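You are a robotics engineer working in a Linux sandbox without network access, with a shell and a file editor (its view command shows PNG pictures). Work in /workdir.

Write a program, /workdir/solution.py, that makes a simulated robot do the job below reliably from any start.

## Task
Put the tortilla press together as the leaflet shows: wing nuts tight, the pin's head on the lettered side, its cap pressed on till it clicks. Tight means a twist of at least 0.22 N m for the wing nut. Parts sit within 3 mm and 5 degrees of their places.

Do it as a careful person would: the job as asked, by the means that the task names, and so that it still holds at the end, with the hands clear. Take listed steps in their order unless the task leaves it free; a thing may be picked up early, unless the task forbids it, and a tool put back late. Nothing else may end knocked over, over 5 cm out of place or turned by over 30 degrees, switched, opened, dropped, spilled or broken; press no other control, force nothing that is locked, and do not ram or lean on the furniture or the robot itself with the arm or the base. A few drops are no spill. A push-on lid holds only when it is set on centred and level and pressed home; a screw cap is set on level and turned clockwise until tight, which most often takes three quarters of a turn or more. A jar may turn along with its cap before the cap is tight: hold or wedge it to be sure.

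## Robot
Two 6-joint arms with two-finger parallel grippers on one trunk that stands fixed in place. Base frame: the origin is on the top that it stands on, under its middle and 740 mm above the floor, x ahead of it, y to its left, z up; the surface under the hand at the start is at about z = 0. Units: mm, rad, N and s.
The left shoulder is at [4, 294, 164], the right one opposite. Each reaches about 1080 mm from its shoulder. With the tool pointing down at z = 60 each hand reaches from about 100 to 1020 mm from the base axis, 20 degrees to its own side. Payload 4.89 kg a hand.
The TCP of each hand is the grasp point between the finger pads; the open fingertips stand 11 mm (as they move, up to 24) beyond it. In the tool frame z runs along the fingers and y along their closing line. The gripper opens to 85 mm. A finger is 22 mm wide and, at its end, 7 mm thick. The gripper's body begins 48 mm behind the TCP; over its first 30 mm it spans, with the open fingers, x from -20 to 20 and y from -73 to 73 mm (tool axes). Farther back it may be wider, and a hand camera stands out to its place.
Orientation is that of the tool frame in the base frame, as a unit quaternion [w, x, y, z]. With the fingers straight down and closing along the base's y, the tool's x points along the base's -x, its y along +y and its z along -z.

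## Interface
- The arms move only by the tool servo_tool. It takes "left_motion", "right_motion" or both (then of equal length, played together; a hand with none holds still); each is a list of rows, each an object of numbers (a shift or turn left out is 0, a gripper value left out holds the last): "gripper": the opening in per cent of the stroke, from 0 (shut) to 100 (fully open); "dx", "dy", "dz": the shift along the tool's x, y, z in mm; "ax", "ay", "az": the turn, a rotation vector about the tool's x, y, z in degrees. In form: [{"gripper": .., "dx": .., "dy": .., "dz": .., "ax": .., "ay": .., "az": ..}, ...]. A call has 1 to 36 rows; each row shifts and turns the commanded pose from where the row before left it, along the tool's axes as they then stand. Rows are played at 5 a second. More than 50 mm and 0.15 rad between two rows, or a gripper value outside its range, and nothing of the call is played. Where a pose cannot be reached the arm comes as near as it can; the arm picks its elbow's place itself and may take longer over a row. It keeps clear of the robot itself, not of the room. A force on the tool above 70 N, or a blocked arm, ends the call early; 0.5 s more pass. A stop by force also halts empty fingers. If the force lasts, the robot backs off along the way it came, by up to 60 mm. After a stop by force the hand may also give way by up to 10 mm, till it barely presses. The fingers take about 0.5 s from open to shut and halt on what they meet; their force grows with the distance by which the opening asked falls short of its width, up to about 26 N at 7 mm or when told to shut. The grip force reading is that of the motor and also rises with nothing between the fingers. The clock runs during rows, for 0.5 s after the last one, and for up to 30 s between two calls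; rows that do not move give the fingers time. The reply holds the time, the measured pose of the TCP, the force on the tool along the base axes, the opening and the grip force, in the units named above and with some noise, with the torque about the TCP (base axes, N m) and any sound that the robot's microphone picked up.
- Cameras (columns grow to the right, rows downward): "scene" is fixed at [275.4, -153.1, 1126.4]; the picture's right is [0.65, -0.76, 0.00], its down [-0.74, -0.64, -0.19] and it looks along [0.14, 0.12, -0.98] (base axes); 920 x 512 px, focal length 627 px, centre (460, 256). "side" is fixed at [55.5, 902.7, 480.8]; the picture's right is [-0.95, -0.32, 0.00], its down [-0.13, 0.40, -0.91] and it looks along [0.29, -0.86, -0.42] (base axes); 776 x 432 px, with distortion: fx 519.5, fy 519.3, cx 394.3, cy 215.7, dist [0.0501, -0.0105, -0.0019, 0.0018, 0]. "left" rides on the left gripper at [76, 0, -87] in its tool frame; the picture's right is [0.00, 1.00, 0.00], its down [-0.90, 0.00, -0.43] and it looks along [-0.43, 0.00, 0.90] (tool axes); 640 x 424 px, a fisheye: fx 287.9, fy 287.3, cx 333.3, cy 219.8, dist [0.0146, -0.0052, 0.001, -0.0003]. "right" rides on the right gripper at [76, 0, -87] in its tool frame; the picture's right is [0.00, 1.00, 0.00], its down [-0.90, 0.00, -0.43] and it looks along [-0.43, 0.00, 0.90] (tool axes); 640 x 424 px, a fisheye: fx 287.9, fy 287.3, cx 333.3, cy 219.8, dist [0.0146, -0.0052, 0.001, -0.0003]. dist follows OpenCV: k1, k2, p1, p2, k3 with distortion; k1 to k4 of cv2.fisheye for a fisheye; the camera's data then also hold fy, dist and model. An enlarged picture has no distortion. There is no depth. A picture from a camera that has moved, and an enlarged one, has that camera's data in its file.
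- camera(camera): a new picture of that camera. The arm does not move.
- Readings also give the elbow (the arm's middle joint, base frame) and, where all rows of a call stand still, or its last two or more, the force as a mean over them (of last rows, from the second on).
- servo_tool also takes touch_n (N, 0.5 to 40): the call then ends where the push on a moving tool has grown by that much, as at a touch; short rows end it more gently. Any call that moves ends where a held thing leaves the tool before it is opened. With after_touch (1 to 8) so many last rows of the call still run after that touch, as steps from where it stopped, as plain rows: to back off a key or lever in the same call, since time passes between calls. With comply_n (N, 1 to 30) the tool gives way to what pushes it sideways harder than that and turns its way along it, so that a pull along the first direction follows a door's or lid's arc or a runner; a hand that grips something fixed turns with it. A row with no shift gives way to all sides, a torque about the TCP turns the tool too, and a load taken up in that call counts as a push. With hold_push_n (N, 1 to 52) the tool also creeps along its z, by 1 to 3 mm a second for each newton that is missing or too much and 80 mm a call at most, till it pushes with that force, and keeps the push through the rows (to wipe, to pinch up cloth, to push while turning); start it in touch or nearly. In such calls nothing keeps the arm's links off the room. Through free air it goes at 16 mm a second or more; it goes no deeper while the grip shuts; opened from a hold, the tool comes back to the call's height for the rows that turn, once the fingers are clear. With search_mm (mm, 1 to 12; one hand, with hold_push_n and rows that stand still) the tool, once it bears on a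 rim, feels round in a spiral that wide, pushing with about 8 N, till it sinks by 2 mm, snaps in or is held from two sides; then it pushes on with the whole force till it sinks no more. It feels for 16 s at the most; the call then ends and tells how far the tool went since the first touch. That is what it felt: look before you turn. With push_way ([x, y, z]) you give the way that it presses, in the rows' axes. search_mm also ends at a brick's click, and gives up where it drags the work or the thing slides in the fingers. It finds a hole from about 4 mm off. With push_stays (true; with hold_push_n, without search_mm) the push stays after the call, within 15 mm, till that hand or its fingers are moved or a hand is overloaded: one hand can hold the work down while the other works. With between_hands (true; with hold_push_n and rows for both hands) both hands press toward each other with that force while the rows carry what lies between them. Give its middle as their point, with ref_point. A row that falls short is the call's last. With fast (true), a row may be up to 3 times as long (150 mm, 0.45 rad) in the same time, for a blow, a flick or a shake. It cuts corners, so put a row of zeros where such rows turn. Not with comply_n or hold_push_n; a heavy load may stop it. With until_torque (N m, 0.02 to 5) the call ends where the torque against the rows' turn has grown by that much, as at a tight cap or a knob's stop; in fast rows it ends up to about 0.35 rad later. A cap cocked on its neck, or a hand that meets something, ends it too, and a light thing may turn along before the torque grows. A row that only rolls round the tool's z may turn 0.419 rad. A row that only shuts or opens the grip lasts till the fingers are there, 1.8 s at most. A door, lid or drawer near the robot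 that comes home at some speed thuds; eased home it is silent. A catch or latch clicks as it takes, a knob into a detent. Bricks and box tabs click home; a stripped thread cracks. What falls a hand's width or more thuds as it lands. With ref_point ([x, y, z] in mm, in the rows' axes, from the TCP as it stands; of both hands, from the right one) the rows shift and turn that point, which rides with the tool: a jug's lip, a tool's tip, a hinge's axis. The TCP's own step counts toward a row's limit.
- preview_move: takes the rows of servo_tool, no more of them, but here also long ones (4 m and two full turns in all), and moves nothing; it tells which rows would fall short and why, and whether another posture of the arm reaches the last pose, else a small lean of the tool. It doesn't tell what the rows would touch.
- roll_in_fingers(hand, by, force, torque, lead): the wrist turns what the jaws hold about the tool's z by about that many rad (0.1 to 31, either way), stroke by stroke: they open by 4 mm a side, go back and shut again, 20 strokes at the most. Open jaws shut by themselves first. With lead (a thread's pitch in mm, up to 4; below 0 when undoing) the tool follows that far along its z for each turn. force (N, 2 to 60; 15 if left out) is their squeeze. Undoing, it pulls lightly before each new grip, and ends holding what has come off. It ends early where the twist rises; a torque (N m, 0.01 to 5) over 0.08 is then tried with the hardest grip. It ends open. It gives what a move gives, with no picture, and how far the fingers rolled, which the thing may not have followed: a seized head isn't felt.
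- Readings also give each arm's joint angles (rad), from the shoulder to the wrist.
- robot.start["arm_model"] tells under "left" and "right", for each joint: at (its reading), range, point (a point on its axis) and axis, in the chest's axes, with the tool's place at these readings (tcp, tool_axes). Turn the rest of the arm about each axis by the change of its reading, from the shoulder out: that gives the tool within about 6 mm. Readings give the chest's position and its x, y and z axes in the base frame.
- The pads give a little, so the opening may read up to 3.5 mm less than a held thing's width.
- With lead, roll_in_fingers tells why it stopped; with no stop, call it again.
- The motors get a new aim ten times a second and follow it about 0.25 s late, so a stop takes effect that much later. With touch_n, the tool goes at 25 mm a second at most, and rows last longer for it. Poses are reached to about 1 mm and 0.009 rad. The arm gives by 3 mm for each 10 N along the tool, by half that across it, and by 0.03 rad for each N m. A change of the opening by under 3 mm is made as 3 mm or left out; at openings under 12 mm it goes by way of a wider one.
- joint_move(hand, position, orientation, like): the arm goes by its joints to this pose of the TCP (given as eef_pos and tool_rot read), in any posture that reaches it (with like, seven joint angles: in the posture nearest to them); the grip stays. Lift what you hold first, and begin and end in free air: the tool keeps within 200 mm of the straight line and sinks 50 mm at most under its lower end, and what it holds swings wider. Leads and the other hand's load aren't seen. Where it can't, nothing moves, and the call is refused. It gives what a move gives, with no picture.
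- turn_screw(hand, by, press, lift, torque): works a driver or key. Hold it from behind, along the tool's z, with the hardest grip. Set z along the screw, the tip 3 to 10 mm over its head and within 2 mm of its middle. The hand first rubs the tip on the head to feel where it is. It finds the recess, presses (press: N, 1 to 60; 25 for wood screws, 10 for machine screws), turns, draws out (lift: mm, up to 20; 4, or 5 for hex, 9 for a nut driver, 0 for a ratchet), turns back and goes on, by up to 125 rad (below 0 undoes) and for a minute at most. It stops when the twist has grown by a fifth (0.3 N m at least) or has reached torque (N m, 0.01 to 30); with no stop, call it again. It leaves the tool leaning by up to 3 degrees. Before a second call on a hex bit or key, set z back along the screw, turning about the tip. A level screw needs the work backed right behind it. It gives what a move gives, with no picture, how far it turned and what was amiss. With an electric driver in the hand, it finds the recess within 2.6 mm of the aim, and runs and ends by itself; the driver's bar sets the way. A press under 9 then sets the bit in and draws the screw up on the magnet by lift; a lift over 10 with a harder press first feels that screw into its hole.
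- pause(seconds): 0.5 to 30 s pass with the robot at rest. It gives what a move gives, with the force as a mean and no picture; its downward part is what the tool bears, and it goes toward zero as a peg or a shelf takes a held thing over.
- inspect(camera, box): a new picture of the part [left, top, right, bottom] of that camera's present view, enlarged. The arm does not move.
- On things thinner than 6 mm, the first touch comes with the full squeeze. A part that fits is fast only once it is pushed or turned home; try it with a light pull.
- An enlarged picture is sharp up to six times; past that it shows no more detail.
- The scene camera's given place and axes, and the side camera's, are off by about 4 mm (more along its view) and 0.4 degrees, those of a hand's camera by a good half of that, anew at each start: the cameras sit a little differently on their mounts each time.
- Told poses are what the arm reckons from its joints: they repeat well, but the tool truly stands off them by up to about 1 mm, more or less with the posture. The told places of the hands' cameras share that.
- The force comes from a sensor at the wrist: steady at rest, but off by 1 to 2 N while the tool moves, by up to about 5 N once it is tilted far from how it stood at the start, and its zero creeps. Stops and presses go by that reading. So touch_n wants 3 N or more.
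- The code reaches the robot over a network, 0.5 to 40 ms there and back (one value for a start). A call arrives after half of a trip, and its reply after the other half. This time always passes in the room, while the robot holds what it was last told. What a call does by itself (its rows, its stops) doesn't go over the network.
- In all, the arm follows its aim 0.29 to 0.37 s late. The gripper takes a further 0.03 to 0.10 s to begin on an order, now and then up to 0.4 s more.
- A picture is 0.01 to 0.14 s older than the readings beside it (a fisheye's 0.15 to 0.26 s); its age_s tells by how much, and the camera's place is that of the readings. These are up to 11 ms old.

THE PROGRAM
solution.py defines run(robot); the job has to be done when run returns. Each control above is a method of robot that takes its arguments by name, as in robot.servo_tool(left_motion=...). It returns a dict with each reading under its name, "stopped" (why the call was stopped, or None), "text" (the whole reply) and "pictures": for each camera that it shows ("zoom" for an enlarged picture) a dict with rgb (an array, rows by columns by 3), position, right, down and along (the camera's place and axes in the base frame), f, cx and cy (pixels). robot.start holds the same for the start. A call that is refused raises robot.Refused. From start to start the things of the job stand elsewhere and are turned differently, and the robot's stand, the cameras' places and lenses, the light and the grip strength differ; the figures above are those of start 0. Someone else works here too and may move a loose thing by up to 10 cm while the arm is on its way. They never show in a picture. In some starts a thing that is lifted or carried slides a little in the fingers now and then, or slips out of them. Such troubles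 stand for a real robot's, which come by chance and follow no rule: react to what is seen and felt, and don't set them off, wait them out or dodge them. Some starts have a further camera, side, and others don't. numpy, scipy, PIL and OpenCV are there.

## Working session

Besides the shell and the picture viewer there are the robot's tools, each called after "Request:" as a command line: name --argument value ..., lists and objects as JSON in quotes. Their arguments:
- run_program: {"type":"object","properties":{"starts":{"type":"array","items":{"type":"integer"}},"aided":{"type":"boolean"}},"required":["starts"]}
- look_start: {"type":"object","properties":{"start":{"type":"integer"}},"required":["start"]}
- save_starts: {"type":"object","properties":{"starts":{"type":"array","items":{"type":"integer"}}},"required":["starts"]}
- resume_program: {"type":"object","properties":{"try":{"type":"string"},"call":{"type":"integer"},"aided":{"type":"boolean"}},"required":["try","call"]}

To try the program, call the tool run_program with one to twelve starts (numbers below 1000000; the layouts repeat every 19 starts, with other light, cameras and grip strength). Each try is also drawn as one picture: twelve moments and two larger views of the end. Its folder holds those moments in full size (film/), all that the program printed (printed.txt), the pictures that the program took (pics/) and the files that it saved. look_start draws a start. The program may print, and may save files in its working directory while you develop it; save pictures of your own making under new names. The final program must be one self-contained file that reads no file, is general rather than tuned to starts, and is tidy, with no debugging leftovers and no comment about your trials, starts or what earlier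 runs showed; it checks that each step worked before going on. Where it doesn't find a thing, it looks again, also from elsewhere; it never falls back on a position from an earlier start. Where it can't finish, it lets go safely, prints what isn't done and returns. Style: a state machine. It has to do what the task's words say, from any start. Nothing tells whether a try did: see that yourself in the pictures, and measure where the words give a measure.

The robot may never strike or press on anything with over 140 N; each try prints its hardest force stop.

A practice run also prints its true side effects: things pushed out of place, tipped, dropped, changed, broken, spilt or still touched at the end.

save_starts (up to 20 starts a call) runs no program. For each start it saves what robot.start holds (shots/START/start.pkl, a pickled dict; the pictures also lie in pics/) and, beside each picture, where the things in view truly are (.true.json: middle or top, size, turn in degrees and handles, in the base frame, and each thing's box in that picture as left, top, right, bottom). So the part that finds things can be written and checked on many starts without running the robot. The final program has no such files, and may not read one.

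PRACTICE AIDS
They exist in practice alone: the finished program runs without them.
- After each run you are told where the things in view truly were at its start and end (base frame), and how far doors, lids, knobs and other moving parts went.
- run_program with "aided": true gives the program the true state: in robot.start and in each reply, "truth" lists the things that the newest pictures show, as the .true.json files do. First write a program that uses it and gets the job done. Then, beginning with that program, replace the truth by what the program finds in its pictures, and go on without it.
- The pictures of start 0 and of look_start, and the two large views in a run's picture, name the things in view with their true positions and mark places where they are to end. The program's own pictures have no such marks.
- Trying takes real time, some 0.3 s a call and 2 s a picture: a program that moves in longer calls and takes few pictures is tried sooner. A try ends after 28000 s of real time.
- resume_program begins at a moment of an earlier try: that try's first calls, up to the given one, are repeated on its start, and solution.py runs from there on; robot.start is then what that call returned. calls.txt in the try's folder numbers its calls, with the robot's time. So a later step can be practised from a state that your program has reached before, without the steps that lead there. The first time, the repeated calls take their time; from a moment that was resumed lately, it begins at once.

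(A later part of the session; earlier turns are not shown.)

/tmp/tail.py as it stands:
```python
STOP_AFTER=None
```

```bash
cd /workdir; cat src/e_room.py src/f_arm.py src/g_eyes.py
```

```text
# ---------------------------------------------------------------- the room

TABLE_WIDTH = 1200.0
MAST = np.array([[0, 0, 20, 0, 0, 60, 75], [0, 0, 60, -20, 0, 1000, 20]], float)


class Trouble(Exception):
    """A step did not go as it should."""


class Mishap(Trouble):
    """A thing has been moved or has slipped, through no fault of the plan."""


class Thing:
    """Something on the table, with its pose as last seen or carried."""

    def __init__(self, kind, pose):
        self.kind, self.shape, self.pose, self.examined = kind, SHAPES[kind], pose, False
        self.berth = 12.0 if kind == "leaflet" else 0.0

    @property
    def middle(self):
        return carry(self.pose, self.shape.centre)

    def distance(self, balls):
        return self.shape.distance(carry(inverse(self.pose), balls[:, :3]), balls[:, 3] + self.berth / 2)


class Room:
    """The table with its things, and the walls ahead and to the right with their shelf and sill."""

    def __init__(self):
        self.things = []
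        self.front, self.right = np.inf, -np.inf

    def all(self, kind):
        return [thing for thing in self.things if thing.kind == kind]

    def first(self, kind):
        return next(iter(self.all(kind)), None)

    def wall_distance(self, balls):
        x, y, z, radius = balls.T
        shelf = np.maximum(self.front - 235 - x, 770 - z)
        sill = np.max([y - self.right - 60, x - self.front + 600, 320 - z], 0)
        return float((np.min([self.front - 8 - x, y - self.right - 2, shelf, sill], 0) - radius).min())

    def thing_distance(self, balls, ignore=()):
        return min([float((balls[:, 2] - balls[:, 3]).min())]
                   + [thing.distance(balls) for thing in self.things if thing not in ignore])

    def hand_distance(self, tool, width, ignore=()):
        """The least gap between the hand, finely modelled, and the table or a thing on it."""
        fingers, points = jaws(round(width))
        world = carry(tool, points)
        least = float(world[:, 2].min())
        for thing in self.things:
            if thing not in ignore and np.linalg.norm(thing.middle - tool[:3, 3]) < thing.shape.radius + 170:
                near = thing.shape.distance(carry(inverse(thing.pose), world), thing.berth)
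                if near < 12:
                    near = min(near, fingers.distance(carry(inverse(tool) @ thing.pose, thing.shape.skin)))
                least = min(least, near)
        return least

    def hides(self, points, eye, skip=None):
        """Whether a tall thing stands between the eye and any of the points."""
        return any(thing.shape.hides(carry(inverse(thing.pose), points), carry(inverse(thing.pose), eye), 0).any()
                   for thing in self.things if thing is not skip and thing.kind in ("base", "plate", "lever", "leaflet"))

    def height(self, point, ignore=()):
        """The top of whatever flat thing lies under the point."""
        tops = [0.0]
        for thing in self.things:
            if thing.kind in FLATS and thing not in ignore:
                top = thing.pose[2, 3] + FLATS[thing.kind]
                if thing.shape.solids[0].depth(carry(inverse(thing.pose), [point[0], point[1], top - 4])) < 0:
                    tops.append(top)
        return max(tops)


# ---------------------------------------------------------------- moving an arm

DOWN = turn(Y, 180)
ROW_LIMIT = 36
FREE_STRIDE, NEAR_STRIDE, ROW_TURN = 46.0, 14.0, 8.2
# The room that a moving arm keeps to itself, its partner, the walls and the things; and what it may give up of that.
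MARGINS, CONCESSION = np.array([21.0, 25.0, 4.0, 14.0]), np.array([3.0, 8.0, 2.0, 6.0])


def upright(position, yaw=0.0, pitch=0.0):
    """A tool pose with the fingers down; at yaw 0 the camera is on the robot's side."""
    return frame(position, (turn(Z, yaw) @ DOWN @ turn(Y, pitch))[:3, :3])


def between(start, end, stride=NEAR_STRIDE, swing=ROW_TURN):
    """Evenly spaced poses along the straight way from start, up to and with the end."""
    distance, degrees = gap(start, end)
    count = max(1, int(np.ceil(max(distance / stride, degrees / swing))))
    step = untwist(inverse(start) @ end)
    return [start @ twist(step * (k + 1) / count) for k in range(count)]


def rows_through(start, poses):
    rows = []
    for pose in poses:
        step = untwist(inverse(start) @ pose)
        rows.append(dict(zip(("dx", "dy", "dz", "ax", "ay", "az"), np.r_[step[:3], np.degrees(step[3:])].tolist())))
        start = pose
    return rows


def effort(one, two):
    """Roughly the seconds that the way between two sets of joint angles takes."""
    return float(np.linalg.norm((np.asarray(one) - two) * (2.6, 2.2, 1.8, 1.4, 1.4, 1.3)))


def carry_balls(pose, balls):
    return np.column_stack([carry(pose, balls[:, :3]), balls[:, 3]])


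class Arm:
    """One arm: its readings, what it holds, and moves that keep clear of the room."""

    def __init__(self, robot, name, room):
        self.robot, self.name, self.room = robot, name, room
        self.linkage = Linkage(robot.start["arm_model"][name], np.array(robot.start["chest position"]))
        self.partner, self.load, self.hold, self.held_width = None, None, None, 0.0
        self.mount, self.idle_force, self.margins = CAMERA_MOUNT, np.zeros(3), MARGINS
        self.note(robot.start)

    def note(self, reply):
        w, x, y, z = reply[f"{self.name}_tool_rot"]
        self.pose = frame(reply[f"{self.name}_eef_pos"], Rotation.from_quat([x, y, z, w]).as_matrix())
        self.joints = np.delete(reply[f"{self.name}_joint angles"], 2)
        self.width = float(np.clip(reply[f"{self.name}_width"], 0, STROKE))
        self.force = np.array(reply.get(f"{self.name}_mean force", reply[f"{self.name}_wrist_force"]))
        self.torque = np.array(reply[f"{self.name}_wrist_torque"])
        if self.load:
            self.load.pose = self.pose @ self.hold

    def tare(self):
        """Keep what the wrist reads while the hand touches nothing."""
        self.idle_force = self.force

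    # The room that a posture leaves

    def hand(self, tool, width=None):
        """Balls round the hand and what it holds."""
        balls = hand_balls(round(self.width if width is None else width))
        if self.load:
            balls = np.vstack([balls, carry_balls(self.hold, self.load.shape.balls)])
        return carry_balls(tool, balls)

    def body(self, joints=None):
        """Capsules round the whole arm."""
        capsules, tool = self.linkage.capsules(self.joints if joints is None else joints)
        hand = self.hand(tool)
        return np.vstack([capsules, np.column_stack([hand[:, :3], hand[:, :3] + 0.01, hand[:, 3]])])

    def clearance(self, postures, others=None, with_hand=True, width=None):
        """The room beyond each of the margins at these joint angles. Others are the partner's capsules."""
        others = np.vstack([MAST, self.partner.body() if others is None else others])
        links, hands, own = [], [], np.inf
        for joints in postures:
            capsules, tool = self.linkage.capsules(joints)
            hand = self.hand(tool, width)
            own = min(own, separation(np.vstack([beads(capsules[5:]), hand]), capsules[:3]),
                      separation(hand, capsules[4:6]) + 12)
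            links.append(beads(capsules[2:]))
            hands.append(hand)
        whole = np.vstack(links + hands)
        things = self.room.thing_distance(whole if with_hand else np.vstack(links), [self.load])
        return np.array([own, separation(whole, others), self.room.wall_distance(whole), things]) - self.margins

    def reaches(self, pose, others=None, with_hand=True, width=None):
        """The joint angles for a pose that leaves room enough, else None."""
        joints = self.linkage.solve(pose)
        if joints is not None and self.clearance([joints], others, with_hand, width).min() >= 0:
            return joints
        return None

    def free_near(self, pose):
        """The pose itself, or the nearest one beside it that leaves room enough."""
        offsets = [np.zeros(3)] + [far * side * axis for far in (20, 50, 90) for axis in (X, Y, Z) for side in SIDES]
        return next((near for near in (moved(pose, offset) for offset in offsets) if self.reaches(near) is not None), pose)

    def overhead(self, pose, others=None, width=None):
        """The lowest pose straight over this one from which the arm may swing freely."""
        least = None
        for above in (moved(pose, rise * Z) for rise in range(0, 241, 20)):
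            joints = self.linkage.solve(above)
            if joints is None:
                break
            room_left = self.clearance([joints], others, width=width)
            if room_left.min() >= 0:
                return above
            least = np.minimum(room_left[:3], 0) - 1 if least is None else least
            if (room_left[:3] < least).any():
                break
        return None

    # Finding a way

    def postures_between(self, start, end, fineness):
        count = max(1, int(np.ceil(effort(start, end) * fineness)))
        return [start + (end - start) * (k + 1) / count for k in range(count)]

    def waypoints(self, ends):
        """Postures to try on a way: over its ends, beside them, then all over the room."""
        for offset in [rise * Z for rise in (70, 150, 260)] + [(*aside, 10) for aside in circle(110, sides=6)]:
            for joints in ends:
                yield moved(self.linkage.chain(joints)[-1], offset)
        chance = np.random.default_rng(0)
        for _ in range(300):
            yield upright(chance.uniform((230, -450, 170), (560, 450, 460)), chance.uniform(-180, 180))

    def route(self, start, goal):
        """The corners of a short free way through joint space, or None."""
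        least = np.minimum(0, self.clearance([start]) - 1)
        nodes, free = [start, goal], {}
        spare = (joints for joints in map(self.reaches, self.waypoints([start, goal])) if joints is not None)
        for extra in (0, 6, 15, 15, 25):
            nodes += islice(spare, extra)
            costs = np.array([[effort(a, b) + 0.3 for b in nodes] for a in nodes])
            while True:
                for (a, b), clear in free.items():
                    costs[a, b] = costs[b, a] = costs[a, b] * clear
                before = dijkstra(costs, indices=1, return_predecessors=True)[1]
                if before[0] < 0:
                    break
                way = [0]
                while way[-1] != 1:
                    way.append(before[way[-1]])
                for a, b in zip(way, way[1:]):
                    if (a, b) not in free:
                        steps = self.postures_between(nodes[a], nodes[b], 14)
                        free[a, b] = all((self.clearance(some) >= least).all() for some in (steps[::-5], steps))
                    if not free[a, b]:
                        break
                else:
                    return [nodes[k] for k in way]
        return None

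    def sweep(self, corners):
        """Tool poses, a row apart, along a way through joint space."""
        poses = [self.linkage.chain(corners[0])[-1]]
        for start, end in zip(corners, corners[1:]):
            fine = [self.linkage.chain(joints)[-1] for joints in self.postures_between(start, end, 30)]
            for pose, after in zip(fine, fine[1:]):
                distance, degrees = gap(poses[-1], after)
                if distance > FREE_STRIDE or degrees > ROW_TURN:
                    poses.append(pose)
            poses.append(fine[-1])
        return poses[1:]

    def way_between(self, start, joints, goal):
        """Tool poses that rise out of the clutter, swing over and sink to the goal; None where there is no way."""
        leave, enter = self.overhead(start), self.overhead(goal)
        leave, joints = (start, joints) if leave is None else (leave, self.linkage.solve(leave))
        corners = None if enter is None else self.route(joints, self.linkage.solve(enter))
        if corners is None:
            return None
        poses = between(start, leave, 25) if gap(start, leave)[0] > 1 else []
        poses += self.sweep(corners)[:-1] + [enter]
        return poses + (between(enter, goal, 25) if gap(enter, goal)[0] > 1 else [])

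    # Moving

    def call(self, rows, partner_rows=None, **options):
        if partner_rows:
            options[f"{self.partner.name}_motion"] = partner_rows
        reply = self.robot.servo_tool(**{f"{self.name}_motion": rows}, **options)
        for arm in (self, self.partner):
            arm.note(reply)
        if self.load and self.width < min(1.0, self.held_width - 0.8):
            lost, self.load = self.load, None
            self.room.things.remove(lost)
            raise Mishap(f"the {lost.kind} slipped out of the fingers")
        return reply

    def follow(self, poses):
        """Go through poses that lie a row apart."""
        steps = [step for start, end in zip([self.pose] + poses, poses) for step in between(start, end, 49.5, 8.5)]
        rows = rows_through(self.pose, steps) + [{}] * 3
        for first in range(0, len(rows), ROW_LIMIT):
            reply = self.call(rows[first:first + ROW_LIMIT])
            if reply["stopped"]:
                raise Trouble(f"the {self.name} arm was stopped: {reply['stopped']}")
        if gap(self.pose, poses[-1])[0] > 9:
            raise Trouble(f"the {self.name} arm fell short")

    def glide(self, pose, stride=NEAR_STRIDE):
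        self.follow(between(self.pose, pose, stride))

    def feel(self, offset, force, stride=1.5):
        """Shift by the offset, but stop at a touch of this force. Tells whether there was one."""
        rows = rows_through(self.pose, between(self.pose, moved(self.pose, offset), stride)) + [{}]
        return any(self.call(rows[first:first + ROW_LIMIT], touch_n=force)["stopped"]
                   for first in range(0, len(rows), ROW_LIMIT))

    def settle(self, pose, spot, way, tolerance=0.35):
        """Bring a spot of the tool closely in line with where the pose has it, coming along the way.

        The joints stick on small steps, so each correction backs off first.
        """
        self.glide(pose)
        for _ in range(6):
            miss = carry(pose, spot) - carry(self.pose, spot)
            across = miss - (miss @ way) * way
            if np.linalg.norm(across) < tolerance:
                return
            aim = moved(self.pose, 0.75 * miss)
            aside = moved(aim, -3 * unit(across) - 5 * way)
            self.follow([aside, aside, moved(aim, -4 * way), aim])

    def travel(self, goal):
        poses = self.way_between(self.pose, self.joints, goal)
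        if poses is None:
            self.margins = MARGINS - CONCESSION
            poses, self.margins = self.way_between(self.pose, self.joints, goal), MARGINS
        if poses is None:
            raise Trouble(f"no free way for the {self.name} arm")
        self.follow(poses)

    def open(self, width=STROKE):
        if abs(width - self.width) > 2.5:
            self.call([{"gripper": 100 * min(width, STROKE) / STROKE}, {}])

    def shut(self, stops=()):
        """Shut the fingers, by way of these openings."""
        self.call([row for width in (*stops, 0) for row in ({"gripper": 100 * width / STROKE}, {})] + [{}])

    # Taking pictures

    def eye(self, tool=None):
        return (self.pose if tool is None else tool) @ self.mount

    def picture(self, box):
        picture = self.robot.inspect(camera=self.name, box=[int(edge) for edge in box])["pictures"]["zoom"]
        own, other = (arm.linkage.capsules(arm.joints)[0] for arm in (self, self.partner))
        view = View(picture, self.eye(), [(None, jaws(round(self.width))[0], self.pose)],
                    np.vstack([MAST, own[:4], other]))
        view.mind(self.room.things)
        return view

    def zoom(self, point, size):
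        """An enlarged picture of what lies within the size (mm) round the point."""
        lens = self.robot.start["pictures"][self.name]
        sight = carry(inverse(self.eye()), point)
        limits = np.array(lens["rgb"].shape[1::-1])
        half = np.clip(lens["f"] * np.arctan(size / 2 / np.linalg.norm(sight)), 54, 150)
        middle = np.clip(fisheye_pixels(lens, sight), half, limits - half)
        return self.picture(np.r_[middle - half, middle + half])


# ---------------------------------------------------------------- looking

def calibrate(arm):
    """Find how the camera truly sits on the hand, from the finger pads at two openings."""
    sights = []
    for width, spots, size in ((21.25, (0,), 66), (STROKE, (-45, 45), 58)):
        arm.open(width)
        arm.call([{}])
        pads, links = Shape(finger_pads(width, rounded=True), spacing=0.7), Shape(finger_links(width), spacing=9.0)
        for spot in spots:
            view = arm.zoom(carry(arm.pose, (4, spot, fingertip(width) - 22)), size)
            view.pose, view.blockers = CAMERA_MOUNT, [(None, links, frame())]
            sights.append((pads, view))
    arm.mount = fit_mount(sights)


def fit_mount(sights):
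    fits = [refine(sights, shift(*CAMERA_MOUNT[:3, 2] * along), CAMERA_MOUNT, (3, 3, 5, 0.3, 0.3, 0.3),
                   (4, 3, 2, 1, 0.6, 0.4, 0.3), prior=frame()) for along in (0, -4, 4)]
    best = max(fits, key=lambda fit: sum(support(shape, fit, [view], slack=0.15) for shape, view in sights))
    return inverse(best) @ CAMERA_MOUNT


def sighting(point, distance, slant, yaw, pitch=0.0):
    """The tool pose whose camera sees the point so far off and so many degrees from the tool's z."""
    spot = CAMERA_MOUNT[:3, 3] + distance * np.array([-np.sin(np.radians(slant)), 0, np.cos(np.radians(slant))])
    return upright(point, yaw, pitch) @ shift(*-spot)


def viewpoints(arm, point, distance, way, apart, near, thing):
    """Free poses with a clear sight of the point, best first.

    The camera should stand so many degrees apart from the way, and the joints near to those given.
    """
    options, spots = [], point + np.column_stack([circle(5, sides=4), np.full(4, 4)])
    for far, slant, yaw, pitch in product((1, 1.35), (0, 27), range(-180, 180, 30), (0, 22, -22)):
        pose = sighting(point, far * distance, slant, yaw, pitch)
        joints = arm.linkage.solve(pose)
        if joints is not None:
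            astray = abs(angle(arm.eye(pose)[:3, 3] - point, way) - apart)
            options.append((astray / 3 + effort(near, joints) + 6 * far, pose))
    return (pose for _, pose in sorted(options, key=lambda option: option[0])
            if arm.reaches(pose) is not None and not arm.room.hides(spots, arm.eye(pose)[:3, 3], thing))


def look(arm, point, size, way=Z, apart=0.0, near=None, thing=None):
    """A close picture of what lies within the size (mm) round the point."""
    near = arm.joints if near is None else near
    pose = next(viewpoints(arm, point, max(160, 1.1 * size), way, apart, near, thing), None)
    if pose is None:
        raise Trouble(f"the {arm.name} hand has no sight of a thing")
    arm.travel(pose)
    return arm.zoom(point, size)


def look_twice(arm, point, size, near=None, thing=None):
    """Close pictures from above and aslant."""
    first = look(arm, point, size, near=near, thing=thing)
    return [first, look(arm, point, size, first.pose[:3, 3] - point, 30, near, thing)]
```

```bash
cd /workdir; cat src/b_shapes.py; cat dev/t24.py dev/lib.py dev/par.sh dev/t10.py
```

```text
# ---------------------------------------------------------------- the parts (mm)

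SIDES = (1, -1)
BASE_TOP = 24.0
STUD_X, STUD_Y, STUD_TOP = 134.0, 56.0, 60.0
AXLE_X = 110.0
PIVOT_X, PIVOT_Z = -128.0, 92.0
POST_HALF = 31.0
BAR_X = -104.5
BLOCK_HOLE = 13.0
BLOCK_TOP = BASE_TOP + 24.0
PIN_HEAD, PIN_LENGTH = 16.0, 91.0
CAP_HEIGHT = 16.5
BOARD_TOP = 10.0


def span(side, near, far):
    return sorted((side * near, side * far))


def stud_solid(side):
    return lathe([(3, BASE_TOP), (3, STUD_TOP - 1.2), (2, STUD_TOP)], 2, (STUD_X, side * STUD_Y))


def base_shape(whole=True):
    """Origin under the middle, x toward the studs, the lettering on the -y side; or its forked post alone."""
    cheek = [(-148, BASE_TOP), (-110, BASE_TOP), (-110, 104), (-118, 112), (-140, 112), (-148, 104)]
    post = [box((-148, -110), (-13, 13), (BASE_TOP, 80)), box((-148, -140.5), (-13, 13), (80, 92))]
    post += [prism(cheek, 1, *span(side, 13, POST_HALF)) for side in SIDES]
    holes = [rim(4.7, 1, side * level, side * facing, (PIVOT_X, PIVOT_Z))
             for side in SIDES for level, facing in ((POST_HALF, 1), (13, -1))]
    if not whole:
        return Shape(post, holes)
    return Shape([slab((-150, 150), (-95, 95), (0, BASE_TOP), 2.7), *post, *map(stud_solid, SIDES)], holes, 2.0)


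def plate_shape():
    """Origin under the middle of the axle, x from the bar toward the axle."""
    return Shape([slab((-210, -25), (-90, 90), (0, 18), 2.0),
                  box((BAR_X - 12, BAR_X + 12), (-70, 70), (18, 56)),
                  prism([(-28, 0)] + arc((0, 9), 9, -90, 90, 11) + [(-28, 18)], 1, -40, 40),
                  lathe([(4, -66), (4, 66)], 1, (0, 9))], spacing=2.0)


def block_shape():
    """Origin in the middle, x toward the hole, the notch below."""
    return Shape([box((-26, 26), (-12, 12), (1.5, 11.8)), box((-26, -15.75), (-12, 12), (-11.8, 1.5)),
                  box((-6.25, 26), (-12, 12), (-11.8, 1.5))],
                 [rim(3.7, 2, side * 11.8, side, (BLOCK_HOLE, 0)) for side in SIDES])


def washer_shape():
    return Shape([lathe([(10, -1), (10, 1)])], [rim(3.5, 2, side, side) for side in SIDES], 0.7)


def nut_shape():
    """Origin under the hub, the wings along x."""
    wing = np.array([(5.6, 1.2), (12, 3.1), (18, 11.3), (18, 17.3), (15.1, 20), (10.4, 19.3), (5.5, 8.8)])
    return Shape([lathe([(7, 0), (7, 8.4), (6.45, 9)])] + [prism(wing * (side, 1), 1, -1.8, 1.8) for side in SIDES],
                 [rim(3.8, 2, 9, 1), rim(3.8, 2, 0, -1)], 0.7)


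def lever_shape():
    """Origin in the hole, x toward the handle."""
    return Shape([prism([(250, -12), (250, 12)] + arc((0, 0), 12, 90, 270, 13), 1, -11, 11)],
                 [rim(4.6, 1, side * 11, side) for side in SIDES], 1.5)


def pin_shape():
    """Origin on the head's outer face, z toward the tip."""
    return Shape([lathe([(8, 0), (11, 3), (11, PIN_HEAD - 2), (9.2, PIN_HEAD)]),
                  lathe([(4, PIN_HEAD), (4, PIN_LENGTH - 2.8), (2.2, PIN_LENGTH)])], spacing=0.8)


def cap_shape():
    """Origin in the mouth, z toward the closed end."""
    return Shape([lathe([(10, 0), (10, CAP_HEIGHT - 3), (7, CAP_HEIGHT)])], [rim(5.5, 2, 0, -1)], 0.7)


def fittings_board_shape():
    """The board with two ridges for the washers and two cradles for the pin."""
    solids = [slab((-110, 110), (-120, 120), (0, BOARD_TOP), 1.5)]
    solids += [box((x - 4, x + 4), (0, 40), (BOARD_TOP, 18)) for x in (-60, 0)]
    for y in (-6, 29):
        solids += [box((50, 80), (y - 4, y + 4), (BOARD_TOP, 17))]
        solids += [box(np.add(65, span(side, 4.6, 9.8)), (y - 4, y + 4), (17, 22)) for side in SIDES]
    return Shape(solids, spacing=2.0)


SHAPES = {
    "base": base_shape(), "plate": plate_shape(), "block": block_shape(), "washer": washer_shape(),
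    "nut": nut_shape(), "lever": lever_shape(), "pin": pin_shape(), "cap": cap_shape(),
    "fittings board": fittings_board_shape(),
    "plate board": Shape([slab((-145, 145), (-140, 140), (0, BOARD_TOP), 1.5)], spacing=3.0),
    "leaflet": Shape([prism([(0, 0), (193, 0), (193, 265)], 1, -210, 210)], spacing=4.0),
    "unseen": Shape([box((300, 900), (-800, 800), (0, 220))], spacing=50.0),
}
POST = base_shape(whole=False)
STUDS = {side: Shape([stud_solid(side)], spacing=0.5) for side in SIDES}
FLATS = {"base": BASE_TOP, "plate": 18.0, "fittings board": BOARD_TOP, "plate board": BOARD_TOP}


# ---------------------------------------------------------------- the gripper, in the tool frame

STROKE = 85.0
CAMERA_MOUNT = frame((76, 0, -87), np.array([[0, 1, 0], [-0.9025, 0, -0.4307], [-0.4307, 0, 0.9025]]).T)


def fingertip(width):
    """How far the fingertips stand beyond the TCP at this opening."""
    return float(np.sqrt(57.15 ** 2 - (width / 2 - 5.6) ** 2)) - 32.7


def finger_pads(width, rounded=False):
    """The pads look rounded, but meet things with square corners."""
    half, tip = width / 2, fingertip(width)
    end = arc((6, tip - 5), 5, 0, 90, 5) + arc((-6, tip - 5), 5, 90, 180, 5) if rounded else [(11, tip), (-11, tip)]
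    pad = [(-11, tip - 37.4), (11, tip - 37.4)] + end
    return [prism(pad, 1, *span(side, half + 0.15, half + 6.8)) for side in SIDES]


def finger_links(width):
    half, tip = width / 2, fingertip(width)
    wide = 65 + 0.2 * half
    link = np.array([(half, tip - 38), (half + 26, tip - 40), (half + 33, tip - 46), (wide, -60 - 0.6 * half),
                     (wide, -75 - 0.5 * half), (38, -100), (0, -100), (0, -48)])
    return ([box((-7.5, 7.5), span(side, half + 6.8, half + 14), (tip - 40, tip - 6.5)) for side in SIDES]
            + [prism(link * (side, 1), 0, -18, 18) for side in SIDES])


HOUSING = Shape([lathe([(38, -142), (38, -100)]), box((36, 101), (-20, 20), (-120, -83)),
                 box((-56, -30), (-18, 18), (-122, -84))], spacing=3.0)


@lru_cache(maxsize=None)
def jaws(width):
    """The fingers at a whole number of mm, and points all over the hand."""
    fingers = Shape(finger_pads(width) + finger_links(width), spacing=3.0)
    tips = Shape(finger_pads(width), spacing=0.7).skin
    return fingers, np.vstack([tips[tips[:, 2] > fingertip(width) - 16], fingers.points, HOUSING.skin])


@lru_cache(maxsize=None)
def hand_balls(width):
    """Balls that cover the hand: rows of a middle and a radius."""
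    half, tip = width / 2, fingertip(width)
    balls = [(0, 0, -121, 44), (0, 0, -72, 30), (54, 0, -101, 31), (84, 0, -101, 32), (-43, 0, -103, 29)]
    for side in SIDES:
        balls += [(0, side * (half + 5), tip - 8, 13.5), (0, side * (half + 6), tip - 27, 16),
                  (0, side * (half + 17), tip - 52, 26), (0, side * (40 + 0.3 * half), -66 - 0.55 * half, 32)]
    return np.array(balls, float)
from t10 import *
import t10
s=int(sys.argv[1]); kind=sys.argv[2]; idx=int(sys.argv[3]) if len(sys.argv)>3 else 0
tap,room,arms=scene(s); base=room.first('base'); used=[]
print('walls',room.front,room.right)
for pl in press_places():
    th=[t for t in room.all(pl.kind) if t not in used][0]; used.append(th)
    if pl.kind==kind: break
    th.pose=base.pose@pl.pose
print(th.middle,th.pose[:3,:3])
for t in room.things: print(t.kind,t.middle,heading(t.pose[:3,0]))
rate=rate_placing(pl,room,th)
for arm in arms:
    res=[]
    for grip in GRIPS[kind]:
        take=best_stance(arm,grip,lies_of(th),rate_taking,60)
        put=take and fit_for_placing(kind,grip) and best_stance(arm,grip,[base.pose@pl.pose@t for t in pl.twins],rate,60)
        if take: res.append(f"{grip.point[0]:.0f}/w{grip.width}/{angle(take.tool[:3,2],-Z):.0f}:{take.cost:.0f},{put and round(put.cost)},{put and Plan(arm,grip,take,put).passable(th)}")
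    print(arm.name,res)
import glob,pickle,json,sys,os,time
sys.path.insert(0,'/workdir/dev')
exec(compile(''.join(open(f).read() for f in sorted(glob.glob('/workdir/src/*.py'))),'all','exec'))
from mont import mont
def start(s): return pickle.load(open(f'/workdir/shots/{s}/start.pkl','rb'))
def campose(p):
    R=np.column_stack([p['right'],p['down'],p['along']]); u,_,v=np.linalg.svd(R); return frame(p['position'],u@v)
def draw(view,items,g=.7):
    im=np.ascontiguousarray((255*(view.rgb[:,:,::-1]/255.)**g).astype(np.uint8))
    for it in items:
        shape,pose=it[:2]; thing=it[2] if len(it)>2 else None
        for u in view.outline(shape,pose,thing)[1]: cv2.circle(im,tuple(int(v) for v in u*16),14,(0,255,0),-1,cv2.LINE_AA,4)
    return im
from truth import things
def ortho_p(p,x0=-200,x1=850,y0=-850,y1=750,res=3,z=0):
    xs=np.arange(x1,x0,-res);ys=np.arange(y1,y0,-res)
    P=np.stack(np.broadcast_arrays(xs[:,None],ys[None,:],z),-1).astype(float)
    c=carry(inverse(campose(p)),P.reshape(-1,3))
    if p.get('model','')=='fisheye' or (p.get('dist') is not None and len(p['dist'])==4):
        r=np.hypot(c[:,0],c[:,1]);th=np.arctan2(r,c[:,2]);k=p['dist']
        td=th*(1+k[0]*th**2+k[1]*th**4+k[2]*th**6+k[3]*th**8)
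        u=c[:,:2]*(td/np.maximum(r,1e-9))[:,None]*(p['f'],p['fy'])+(p['cx'],p['cy'])
    else: u=c[:,:2]/np.maximum(c[:,2:],1)*p['f']+(p['cx'],p['cy'])
    u=(u-.5).reshape(len(xs),len(ys),2).astype(np.float32)
    return cv2.remap(np.ascontiguousarray(p['rgb'][:,:,::-1]),u[...,0],u[...,1],cv2.INTER_LINEAR)
def runlog(d):
    D=pickle.load(open(f'/workdir/runs/{d}/log.pkl','rb')); D['dir']=d; return D
def png(d,call):
    return np.ascontiguousarray(cv2.imread(pngs(d)[call])[:,:,::-1])
@lru_cache(None)
def pngs(d):
    fs=sorted((f for f in glob.glob(f'/workdir/runs/{d}/pics/*.png') if not os.path.basename(f).startswith('000')),key=lambda f:int(os.path.basename(f).split('_')[0]))
    cs=[c[0] for c in runlog(d)['calls'] if c[1] in('inspect','camera')]
    return dict(zip(cs[::-1],fs[::-1]))
def unpack(d,v,width=85):
    if 'in_hand' in v: return View(dict(rgb=png(d,v['call']),f=v['f'],cx=v['c'][0],cy=v['c'][1]),v['pose'],[(None,jaws(v['width'])[0],v['tool'])]+[(None,SHAPES[k],p) for k,p in v['in_hand']],v['capsules'])
    return View(dict(rgb=png(d,v['call']),f=v['f'],cx=v['c'][0],cy=v['c'][1]),v['pose'],[(None,jaws(width)[0],v['tool'])],[])
def gam(rgb,g=.7): return np.ascontiguousarray((255*(rgb[:,:,::-1]/255.)**g).astype(np.uint8))
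DATA={int(d.split('start')[1]):os.path.basename(d) for d in glob.glob('/workdir/runs/00[79]_start*')}
def surveys(d):
    D=runlog(d); out=[]; st=D['start']; Ls={h:Linkage(st['arm_model'][h],np.array(st['chest position'])) for h in('left','right')}
    for e in D['log']:
        if e['what']=='survey':
            v=unpack(d,e['view'])
            r=[c[3] for c in D['calls'] if c[0]<e['view']['call'] and c[1]=='servo_tool'][-1]
            v.capsules=np.vstack([MAST]+[Ls[h].capsules(np.delete(r[h+'_joint angles'],2))[0][:4] for h in Ls]); out.append(v)
    return out
KIND={'press base':'base','top plate':'plate','press lever':'lever','lever pin':'pin','bearing block':'block','pin cap':'cap','wing nut':'nut','press leaflet':'leaflet'}
def truths(d,kind):
    return [e for l in runlog(d)['log'] if l['what']=='truth' for e in l['things'] if KIND.get(e['name'],e['name'])==kind]
def wides(d):
    return [(dict(e['pic'],rgb=png(d,e['pic']['call'])),e['pose']) for e in runlog(d)['log'] if e['what']=='wide']

def camera_pose(picture):
    axes = np.column_stack([picture["right"], picture["down"], picture["along"]])
    return frame(picture["position"], Rotation.from_matrix(axes).as_matrix())



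def state(d,call):
    """Job with the room of the last snapshot before the call, fits applied, and the arms as read then."""
    D=runlog(d); snap=[e['snap'] for e in D['log'] if e['what']=='snap' and e['snap']['n']<=call][-1]
    class R:
        start={**D['start'],**snap['start']}; Refused=KeyError
    job=Job(R)
    for k,p,e in snap['things']: job.room.things.append(Thing(k,p)); job.room.things[-1].examined=e
    job.room.front,job.room.right=snap['walls']
    for p,i in zip(job.places,snap['places']): p.thing=None if i is None else job.room.things[i]
    job.place=next((p for p in job.places if not p.thing),None)
    for a,m in zip(job.arms,snap['mounts']): a.mount=m
    r=[c[3] for c in D['calls'] if c[0]<=call and c[1]=='servo_tool'][-1]
    for a in job.arms: a.note(r)
    for e in D['log']:
        if e['what']=='fit' and snap['n']<e['n']<=call and e['q']>.5:
            t=min(job.room.all(e['kind']),key=lambda t:np.linalg.norm(t.pose[:3,3]-e['before'][:3,3]))
            if e['kind']=='base': job.move_base(e['pose'])
            else: t.pose=e['pose']; job.thing=t
    return job
OWN_MARGIN,PARTNER_MARGIN,WALL_MARGIN,THING_MARGIN=MARGINS
def why(arm,joints,width=None):
    capsules,tool=arm.linkage.capsules(joints); hand=arm.hand(tool,width); whole=np.vstack([beads(capsules[2:]),hand])
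    return dict(own=round(separation(np.vstack([beads(capsules[5:]),hand]),capsules[:3])-OWN_MARGIN),own2=round(separation(hand,capsules[4:6])+12-OWN_MARGIN),
      mast=round(separation(whole,MAST)-PARTNER_MARGIN),partner=round(separation(whole,arm.partner.body())-PARTNER_MARGIN),wall=round(arm.room.wall_distance(whole)-WALL_MARGIN),
      thing=min((round(t.distance(whole)-THING_MARGIN),t.kind) for t in arm.room.things if t is not arm.load))
np.set_printoptions(precision=2,suppress=True,linewidth=200)
def view_at(d,n,job=None):
    D=runlog(d) if isinstance(d,str) else d; d=D['dir']
    snap=[e['snap'] for e in D['log'] if e['what']=='snap'][0]
    c=[c for c in D['calls'] if c[0]==n][0]; h=c[2]['camera']
    class R: start={**D['start'],**snap['start']}
    job=Job(R); r=[c[3] for c in D['calls'] if c[0]<=n and c[1]=='servo_tool'][-1]
    for a,m in zip(job.arms,snap['mounts']): a.mount=m; a.note(r)
    arm=job.arms[h=='right']; j=json.load(open(pngs(d)[n][:-3]+'json')); pic=dict(j,rgb=png(d,n))
    R.inspect=staticmethod(lambda **k: dict(pictures=dict(zoom=pic)))
    return arm.picture(c[2]['box'])
def survey_calls(d):
    cs=[c[0] for c in runlog(d)['calls'] if c[1]=='inspect' and list(c[2]['box'])==[203,0,463,258]]
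    return [cs[i:i+5] for i in range(0,len(cs),5)]
#!/bin/bash
export OMP_NUM_THREADS=1 OPENBLAS_NUM_THREADS=1; cd /workdir/dev
python3 $1 ${2:-0,1,2,3,4,5,6,7,8} > /tmp/a.txt 2>&1 &  python3 $1 ${3:-9,10,11,12,13,14,15,16,18} > /tmp/b.txt 2>&1; wait; cat /tmp/a.txt /tmp/b.txt
from fake import *
import lib
g=load(); globals().update({k:v for k,v in g.items() if not k.startswith('__')})
cv2.setNumThreads(1)
def scene(s):
    d=DATA[s]; tap,room,arms=setup(Fake(s))
    th,room.front,room.right=pickle.load(open(f'/tmp/room{s}.pkl','rb'))
    room.things=[Thing(*t) for t in th if t[0] not in('base',)]+[Thing(*true_pose(truths(d,'base')[0]))]
    room.things+=[Thing(*t) for t in pickle.load(open(f'/tmp/small{s}.pkl','rb'))]
    for a,y in zip(arms,(420,-380)): a.pose=upright((346,y,450)); a.joints=a.linkage.solve(a.pose)
    return tap,room,arms
def desc(p):
    return f"{p.arm.name[0]} w{p.grip.width} g{p.grip.cost:.0f} t{p.take.cost:.1f}/{angle(p.take.tool[:3,2],-Z):.0f} p{p.put.cost:.1f}/{angle(p.put.tool[:3,2],-Z):.0f}"
if __name__=='__main__':
  for s in map(int,sys.argv[1].split(',')):
    tap,room,arms=scene(s); base=room.first('base'); used=[]; out=f'{s} '; t0=time.time()
    for pl in press_places():
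        th=[t for t in room.all(pl.kind) if t not in used][0]; used.append(th)
        for k in range(3):
            p=plan_move(th,list(product(arms,[g for g in GRIPS[pl.kind] if fit_for_placing(pl.kind,g)])),lies_of(th),rate_taking,[base.pose@pl.pose@t for t in pl.twins],rate_placing(pl,room,th))
            if p: break
            q=plan_rest(arms,list(product(arms,GRIPS[th.kind])),th)
            if not q: break
            out+=f'|STAGE{angle(q.put.part[:3,2],Z):.0f}@{q.put.part[:2,3].round()} '+desc(q); th.pose=q.put.part
            if th.kind in('nut','block') and angle(th.pose[:3,2],Z)<30: th.pose=shift(*th.pose[:3,3])@turn(Z,heading(th.pose[:3,0]))
        out+=f'|{pl.kind[:2]} '+(desc(p) if p and (p.grip.cost+p.take.cost+p.put.cost>9 or len(sys.argv)>2) else p.arm.name[0] if p else 'NONE')
        th.pose=base.pose@pl.pose
    print(out,round(time.time()-t0),flush=True)
```

View /workdir/my/a.png

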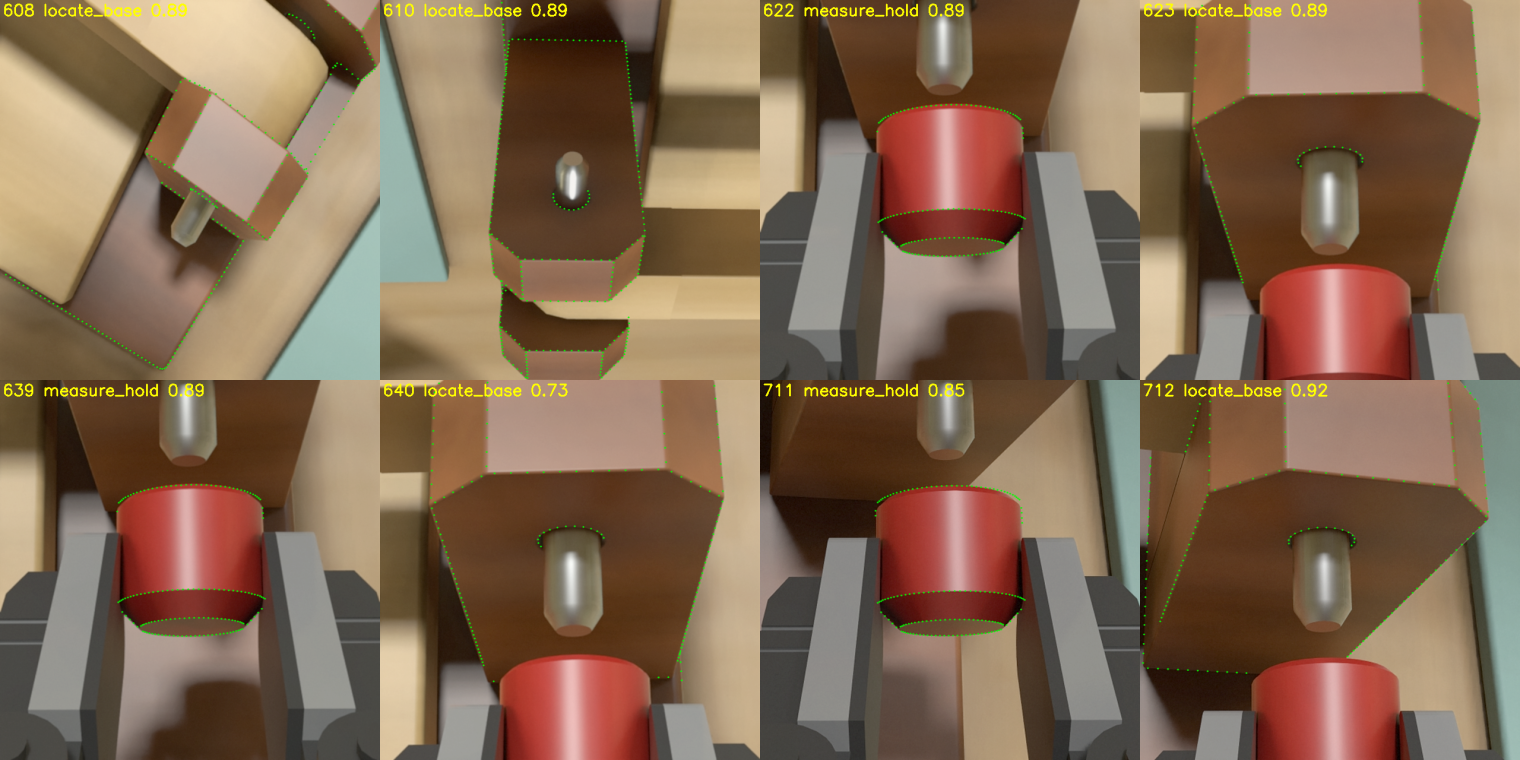

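```bash
cd /workdir; cat dev/harness.py dev/mk.py dev/brief.sh dev/build.sh; ls /tmp/room*.pkl /tmp/small*.pkl | wc -l; tail -30 runs/034_start49/trace.txt | cut -c1-160
```

```text
# ================================================================ DEV HARNESS
import resource, pickle, time, traceback, sys, base64, zlib
SNAP = None
class Tap:
    def __init__(s, robot):
        s.r, s.start, s.Refused, s.n, s.last, s.calls = robot, robot.start, robot.Refused, 0, robot.start, []
        if SNAP: s.start = {**robot.start, **SNAP['start']}; s.n = SNAP['n']
        s.truth = {}
        s.see(robot.start)
    def see(s, r):
        t = r.get('truth')
        if t: s.truth = t
    def __getattr__(s, name):
        f = getattr(s.r, name)
        def call(**kw):
            s.n += 1
            r = f(**kw); s.see(r)
            if 't' in r: s.last = r
            for p in r.get('pictures', {}).values(): p['call'] = s.n
            s.calls.append((s.n, name, kw, {k: v for k, v in r.items() if k != 'pictures'}))
            heard = [l for l in r.get('text', '').split('\n') if 'click' in l or 'thud' in l or 'crack' in l or 'sound' in l or 'heard' in l]
            if r.get('stopped') or heard: print(f"   [{s.n}] {str(r.get('stopped'))[11:70]} {heard or ''}")
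            return r
        return call
_view_init = View.__init__
def _vi(self, picture, *a, **k):
    _view_init(self, picture, *a, **k); self.call = picture.get('call'); self.width = CUR.get('width', 85)
View.__init__ = _vi
CUR = {}
_picture = Arm.picture
def _pic(self, box):
    CUR['width'] = round(self.width); return _picture(self, box)
Arm.picture = _pic
def shape_key(shape):
    return next((k for k, v in SHAPES.items() if v is shape), None)
def pack(view, skip=None):
    return dict(call=view.call, pose=view.pose, f=view.focal, c=view.centre + .5, tool=view.blockers[0][2], width=view.width,
                in_hand=[(shape_key(s), p) for o, s, p in view.blockers[1:] if o is not skip], capsules=view.capsules)
LOG = []
SUP = []
_support = support
def support(shape, pose, views, *a, **k):
    q = _support(shape, pose, views, *a, **k)
    if CUR.get('on'): SUP.append((q, pose, views))
    return q
def six(p): return untwist(p) * [1, 1, 1, 57.3, 57.3, 57.3]
def traced(name, subject):
    f = globals()[name]
    def g(*a, **k):
        CUR['on'] = True; SUP.clear(); th = subject(*a); before = th.pose.copy(); err = None
        try: r = f(*a, **k); return r
        except Trouble as e: err = e; r = None; raise
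        finally:
            pose = r if name == 'locate_base' and r is not None else r[1] if name == 'best_fit' and r else th.pose
            hit = [e for e in SUP if e[1] is pose] or sorted(SUP, key=lambda e: e[0])
            if hit:
                q, pose, views = hit[-1]
                ref = shift(*(a[1].sights.mean(0) if name == 'locate_base' else th.shape.centre))
                print(f"   {name} {th.kind} q={q:.2f} moved {six(inverse(before @ ref) @ pose @ ref).round(1)} pics {[v.call for v in views]}", err or '')
                LOG.append(dict(what='fit', name=name, kind=th.kind, q=q, pose=pose, before=before, views=[pack(v, th) for v in views], n=CUR['tap'].n))
            CUR['on'] = False; SUP.clear()
    globals()[name] = g
traced('examine', lambda arm, th: th); traced('confirm', lambda arm, th: th); traced('measure_hold', lambda arm, g: arm.load); traced('locate_base', lambda b, *a: b)
_best_fit = best_fit
traced('best_fit', lambda th, *a: th); _traced_fit = best_fit
def best_fit(*a): return _best_fit(*a) if CUR.get('on') else _traced_fit(*a)
def save(tap):
    pickle.dump(dict(log=LOG, calls=tap.calls, start={k: v for k, v in tap.start.items() if k != 'pictures'}), open('log.pkl', 'wb'))
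np.set_printoptions(precision=2, suppress=True, linewidth=200)
def true_pose(e):
    kind = {'press base': 'base', 'top plate': 'plate', 'press lever': 'lever', 'lever pin': 'pin', 'bearing block': 'block', 'pin cap': 'cap',
            'wing nut': 'nut', 'press leaflet': 'leaflet'}.get(e['name'], e['name'])
    R = turn(Z, e['yaw'] + (90 if kind == 'leaflet' else 0))
    if kind == 'pin': R = R @ turn(X, -90)
    elif e['tilt'] > 30: R = R @ turn(X, e['tilt'])
    return kind, moved(R @ shift(*-SHAPES[kind].centre), e['centre'])
def setup(robot):
    tap = Tap(robot); room = Room()
    arms = [Arm(tap, n, room) for n in ('left', 'right')]
    arms[0].partner, arms[1].partner = arms[::-1]
    return tap, room, arms
def snapshot(job, tap):
    st = {k: tap.start[k] for k in ('arm_model', 'chest position')}
    st['pictures'] = {h: dict({k: v for k, v in tap.start['pictures'][h].items() if k != 'rgb'}, rgb=np.zeros((424, 640, 0), np.uint8)) for h in ('left', 'right')}
    T = job.room.things
    return dict(n=tap.n, start=st, things=[(t.kind, t.pose, t.examined) for t in T], walls=(job.room.front, job.room.right),
                places=[T.index(p.thing) if p.thing else None for p in job.places], mounts=[a.mount for a in job.arms])
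def restore(job):
    for k, p, e in SNAP['things']: job.room.things.append(Thing(k, twist(untwist(p)))); job.room.things[-1].examined = e
    job.room.front, job.room.right = SNAP['walls']
    for p, i in zip(job.places, SNAP['places']): p.thing = None if i is None else job.room.things[i]
    for a, m in zip(job.arms, SNAP['mounts']): a.mount = m
STOP_AFTER = None
class Enough(BaseException): pass
def run(robot):
    out = sys.stdout; sys.stdout = open('trace.txt', 'w')
    try: run_job(robot)
    finally: sys.stdout.close(); sys.stdout = out
    print(*[l[:150] for l in open('trace.txt').read().split('\n') if l.startswith(('setback', 'not done', 'end', 'Trace'))], sep='\n')
def run_job(robot):
    tap = CUR['tap'] = Tap(robot); job = Job(tap)
    def wrap(name):
        f = getattr(job, name)
        def g():
            if name == 'choose':
                LOG.append(dict(what='snap', snap=snapshot(job, tap))); save(tap)
                if STOP_AFTER is not None and len(job.placed) >= STOP_AFTER: raise Enough
            print(f"{name} call {tap.n} t={tap.last.get('t', 0):.0f} cpu={time.process_time():.0f} mem={resource.getrusage(0).ru_maxrss // 1024}", job.place.name if name == 'inspect' else '', flush=True)
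            r = f()
            if name == 'make_plan':
                p = job.plan; print(f"   plan {p.arm.name} staging={job.staging} w{p.grip.width} g{p.grip.cost:.1f} take {p.take.cost:.1f}/{angle(p.take.tool[:3,2],-Z):.0f}deg/o{p.take.opening} put {p.put.cost:.1f}/{angle(p.put.tool[:3,2],-Z):.0f}deg")
            if name == 'survey': print('   ', '; '.join(f'{t.kind} {t.middle.round().astype(int).tolist()}' for t in job.room.things if t not in job.placed))
            return r
        setattr(job, name, g)
    for name, f in list(vars(Job).items()):
        if callable(f) and f.__code__.co_argcount == 1 and name not in ('run',) and not name.startswith('_') and name not in NOT_STATES: wrap(name)
    if SNAP: restore(job); job.get_ready = lambda: job.choose
    try: job.run()
    except Enough: pass
    except Exception: traceback.print_exc(file=sys.stdout)
    save(tap); print('end t', tap.last.get('t'), 'calls', tap.n)
NOT_STATES = ('count_miss',)
# usage: mk.py [stop_after] [run dir] [number of parts placed]   -> dev build; prints the call to resume from
import sys,pickle,base64,zlib,subprocess
tail=f"STOP_AFTER={sys.argv[1] if len(sys.argv)>1 else None}\n"
if len(sys.argv)>2:
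    S=[e['snap'] for e in pickle.load(open(f'/workdir/runs/{sys.argv[2]}/log.pkl','rb'))['log'] if e['what']=='snap']
    s=[s for s in S if sum(p is not None for p in s['places'])==int(sys.argv[3])][int(sys.argv[4]) if len(sys.argv)>4 else 0]
    tail+=f"SNAP=pickle.loads(zlib.decompress(base64.b64decode({base64.b64encode(zlib.compress(pickle.dumps(s)))!r})))\n"; print('resume at call',s['n'])
import os
if os.environ.get('EXTRA'): tail+=open(os.environ['EXTRA']).read()
open('/tmp/tail.py','w').write(tail); subprocess.run(['/workdir/dev/build.sh','/tmp/tail.py'])
#!/bin/bash
# brief.sh run [starts]: one line per start
cd /workdir; for d in runs/$1_start*; do echo "== $d"; grep -E '^(short|thread|setback|not done|   plan.*staging=True)|crack|thud|Traceback' $d/trace.txt | cut -c1-110 | sed -E 's/(short.* -?[0-9]+\.[0-9])[0-9]*/\1/; s/^short //; s/thread ([-0-9.]+) \[.* ([-0-9.]+) *\]/T\1,\2/; s/   plan /P/; s/staging=True //; s/ None//' | paste -sd'|' | sed 's/  */ /g; s/ on the / /g; s/ side//g'; done
#!/bin/bash
# usage: build.sh [dev tail file]   (no argument: the final program)
cd /workdir
if [ -z "$1" ]; then cat src/*.py > solution.py; else cat src/*.py dev/harness.py "$@" > solution.py; fi
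python3 -c "import ast;ast.parse(open('solution.py').read())" && wc -l solution.py
36
pick call 700 t=1521 cpu=227 mem=335 
   confirm cap q=0.94 moved [ 0.9  2.3 -0.1  0.   0.2  0.1] pics [703] 
   measure_hold cap q=0.85 moved [ 0.   0.  -0.2  0.7  0.8  0.4] pics [709] 
align call 709 t=1538 cpu=227 mem=335 
   measure_hold cap q=0.85 moved [-0.1  0.1  0.   0.2 -0.1  0.1] pics [711] 
   locate_base base q=0.92 moved [-0.1  0.1  0.1  0.   0.   0.2] pics [698, 700, 712] 
back_pin call 712 t=1545 cpu=228 mem=335 
   [715] row 13 (right hand): the force on the tool changed by as mu 
insert call 716 t=1557 cpu=228 mem=335 
   [719] row 12 (left hand): the force on the tool changed by as muc 
short 2.3911037419177346
press call 720 t=1565 cpu=228 mem=335 
press [0.21 0.8 ] 2.4979860959802918 -317.2702606436032
press [1.2  2.58] 2.897733100117163 -317.88043765724257
press [4.83 4.6 ] 2.5945329072352545 -317.7805009062083
press [5.81 6.92] 2.79790683139616 -318.06253284306536
   [724]  ['heard: snap']
press [8.6  9.76] 1.9022526999638707 -318.2731285760378
   [727] row 4 (right hand): the force on the tool changed by as muc 
let_go call 728 t=1577 cpu=228 mem=335 
verify call 730 t=1580 cpu=228 mem=335 
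   locate_base base q=0.88 moved [ 0.2  0.2 -0.4  0.  -0.  -0.1] pics [734, 736] 
   best_fit cap q=0.97 moved [-0.5  0.2  1.9  0.1  0.2  0.1] pics [734, 736] 
   share 0.97
verify pin cap 2.0 0.2 [0.08 0.58 1.91]
tick_off call 736 t=1598 cpu=229 mem=335 
choose call 736 t=1598 cpu=229 mem=335 
finish call 736 t=1598 cpu=229 mem=335 
report call 737 t=1604 cpu=229 mem=335 
end t 1604.3 calls 737
```

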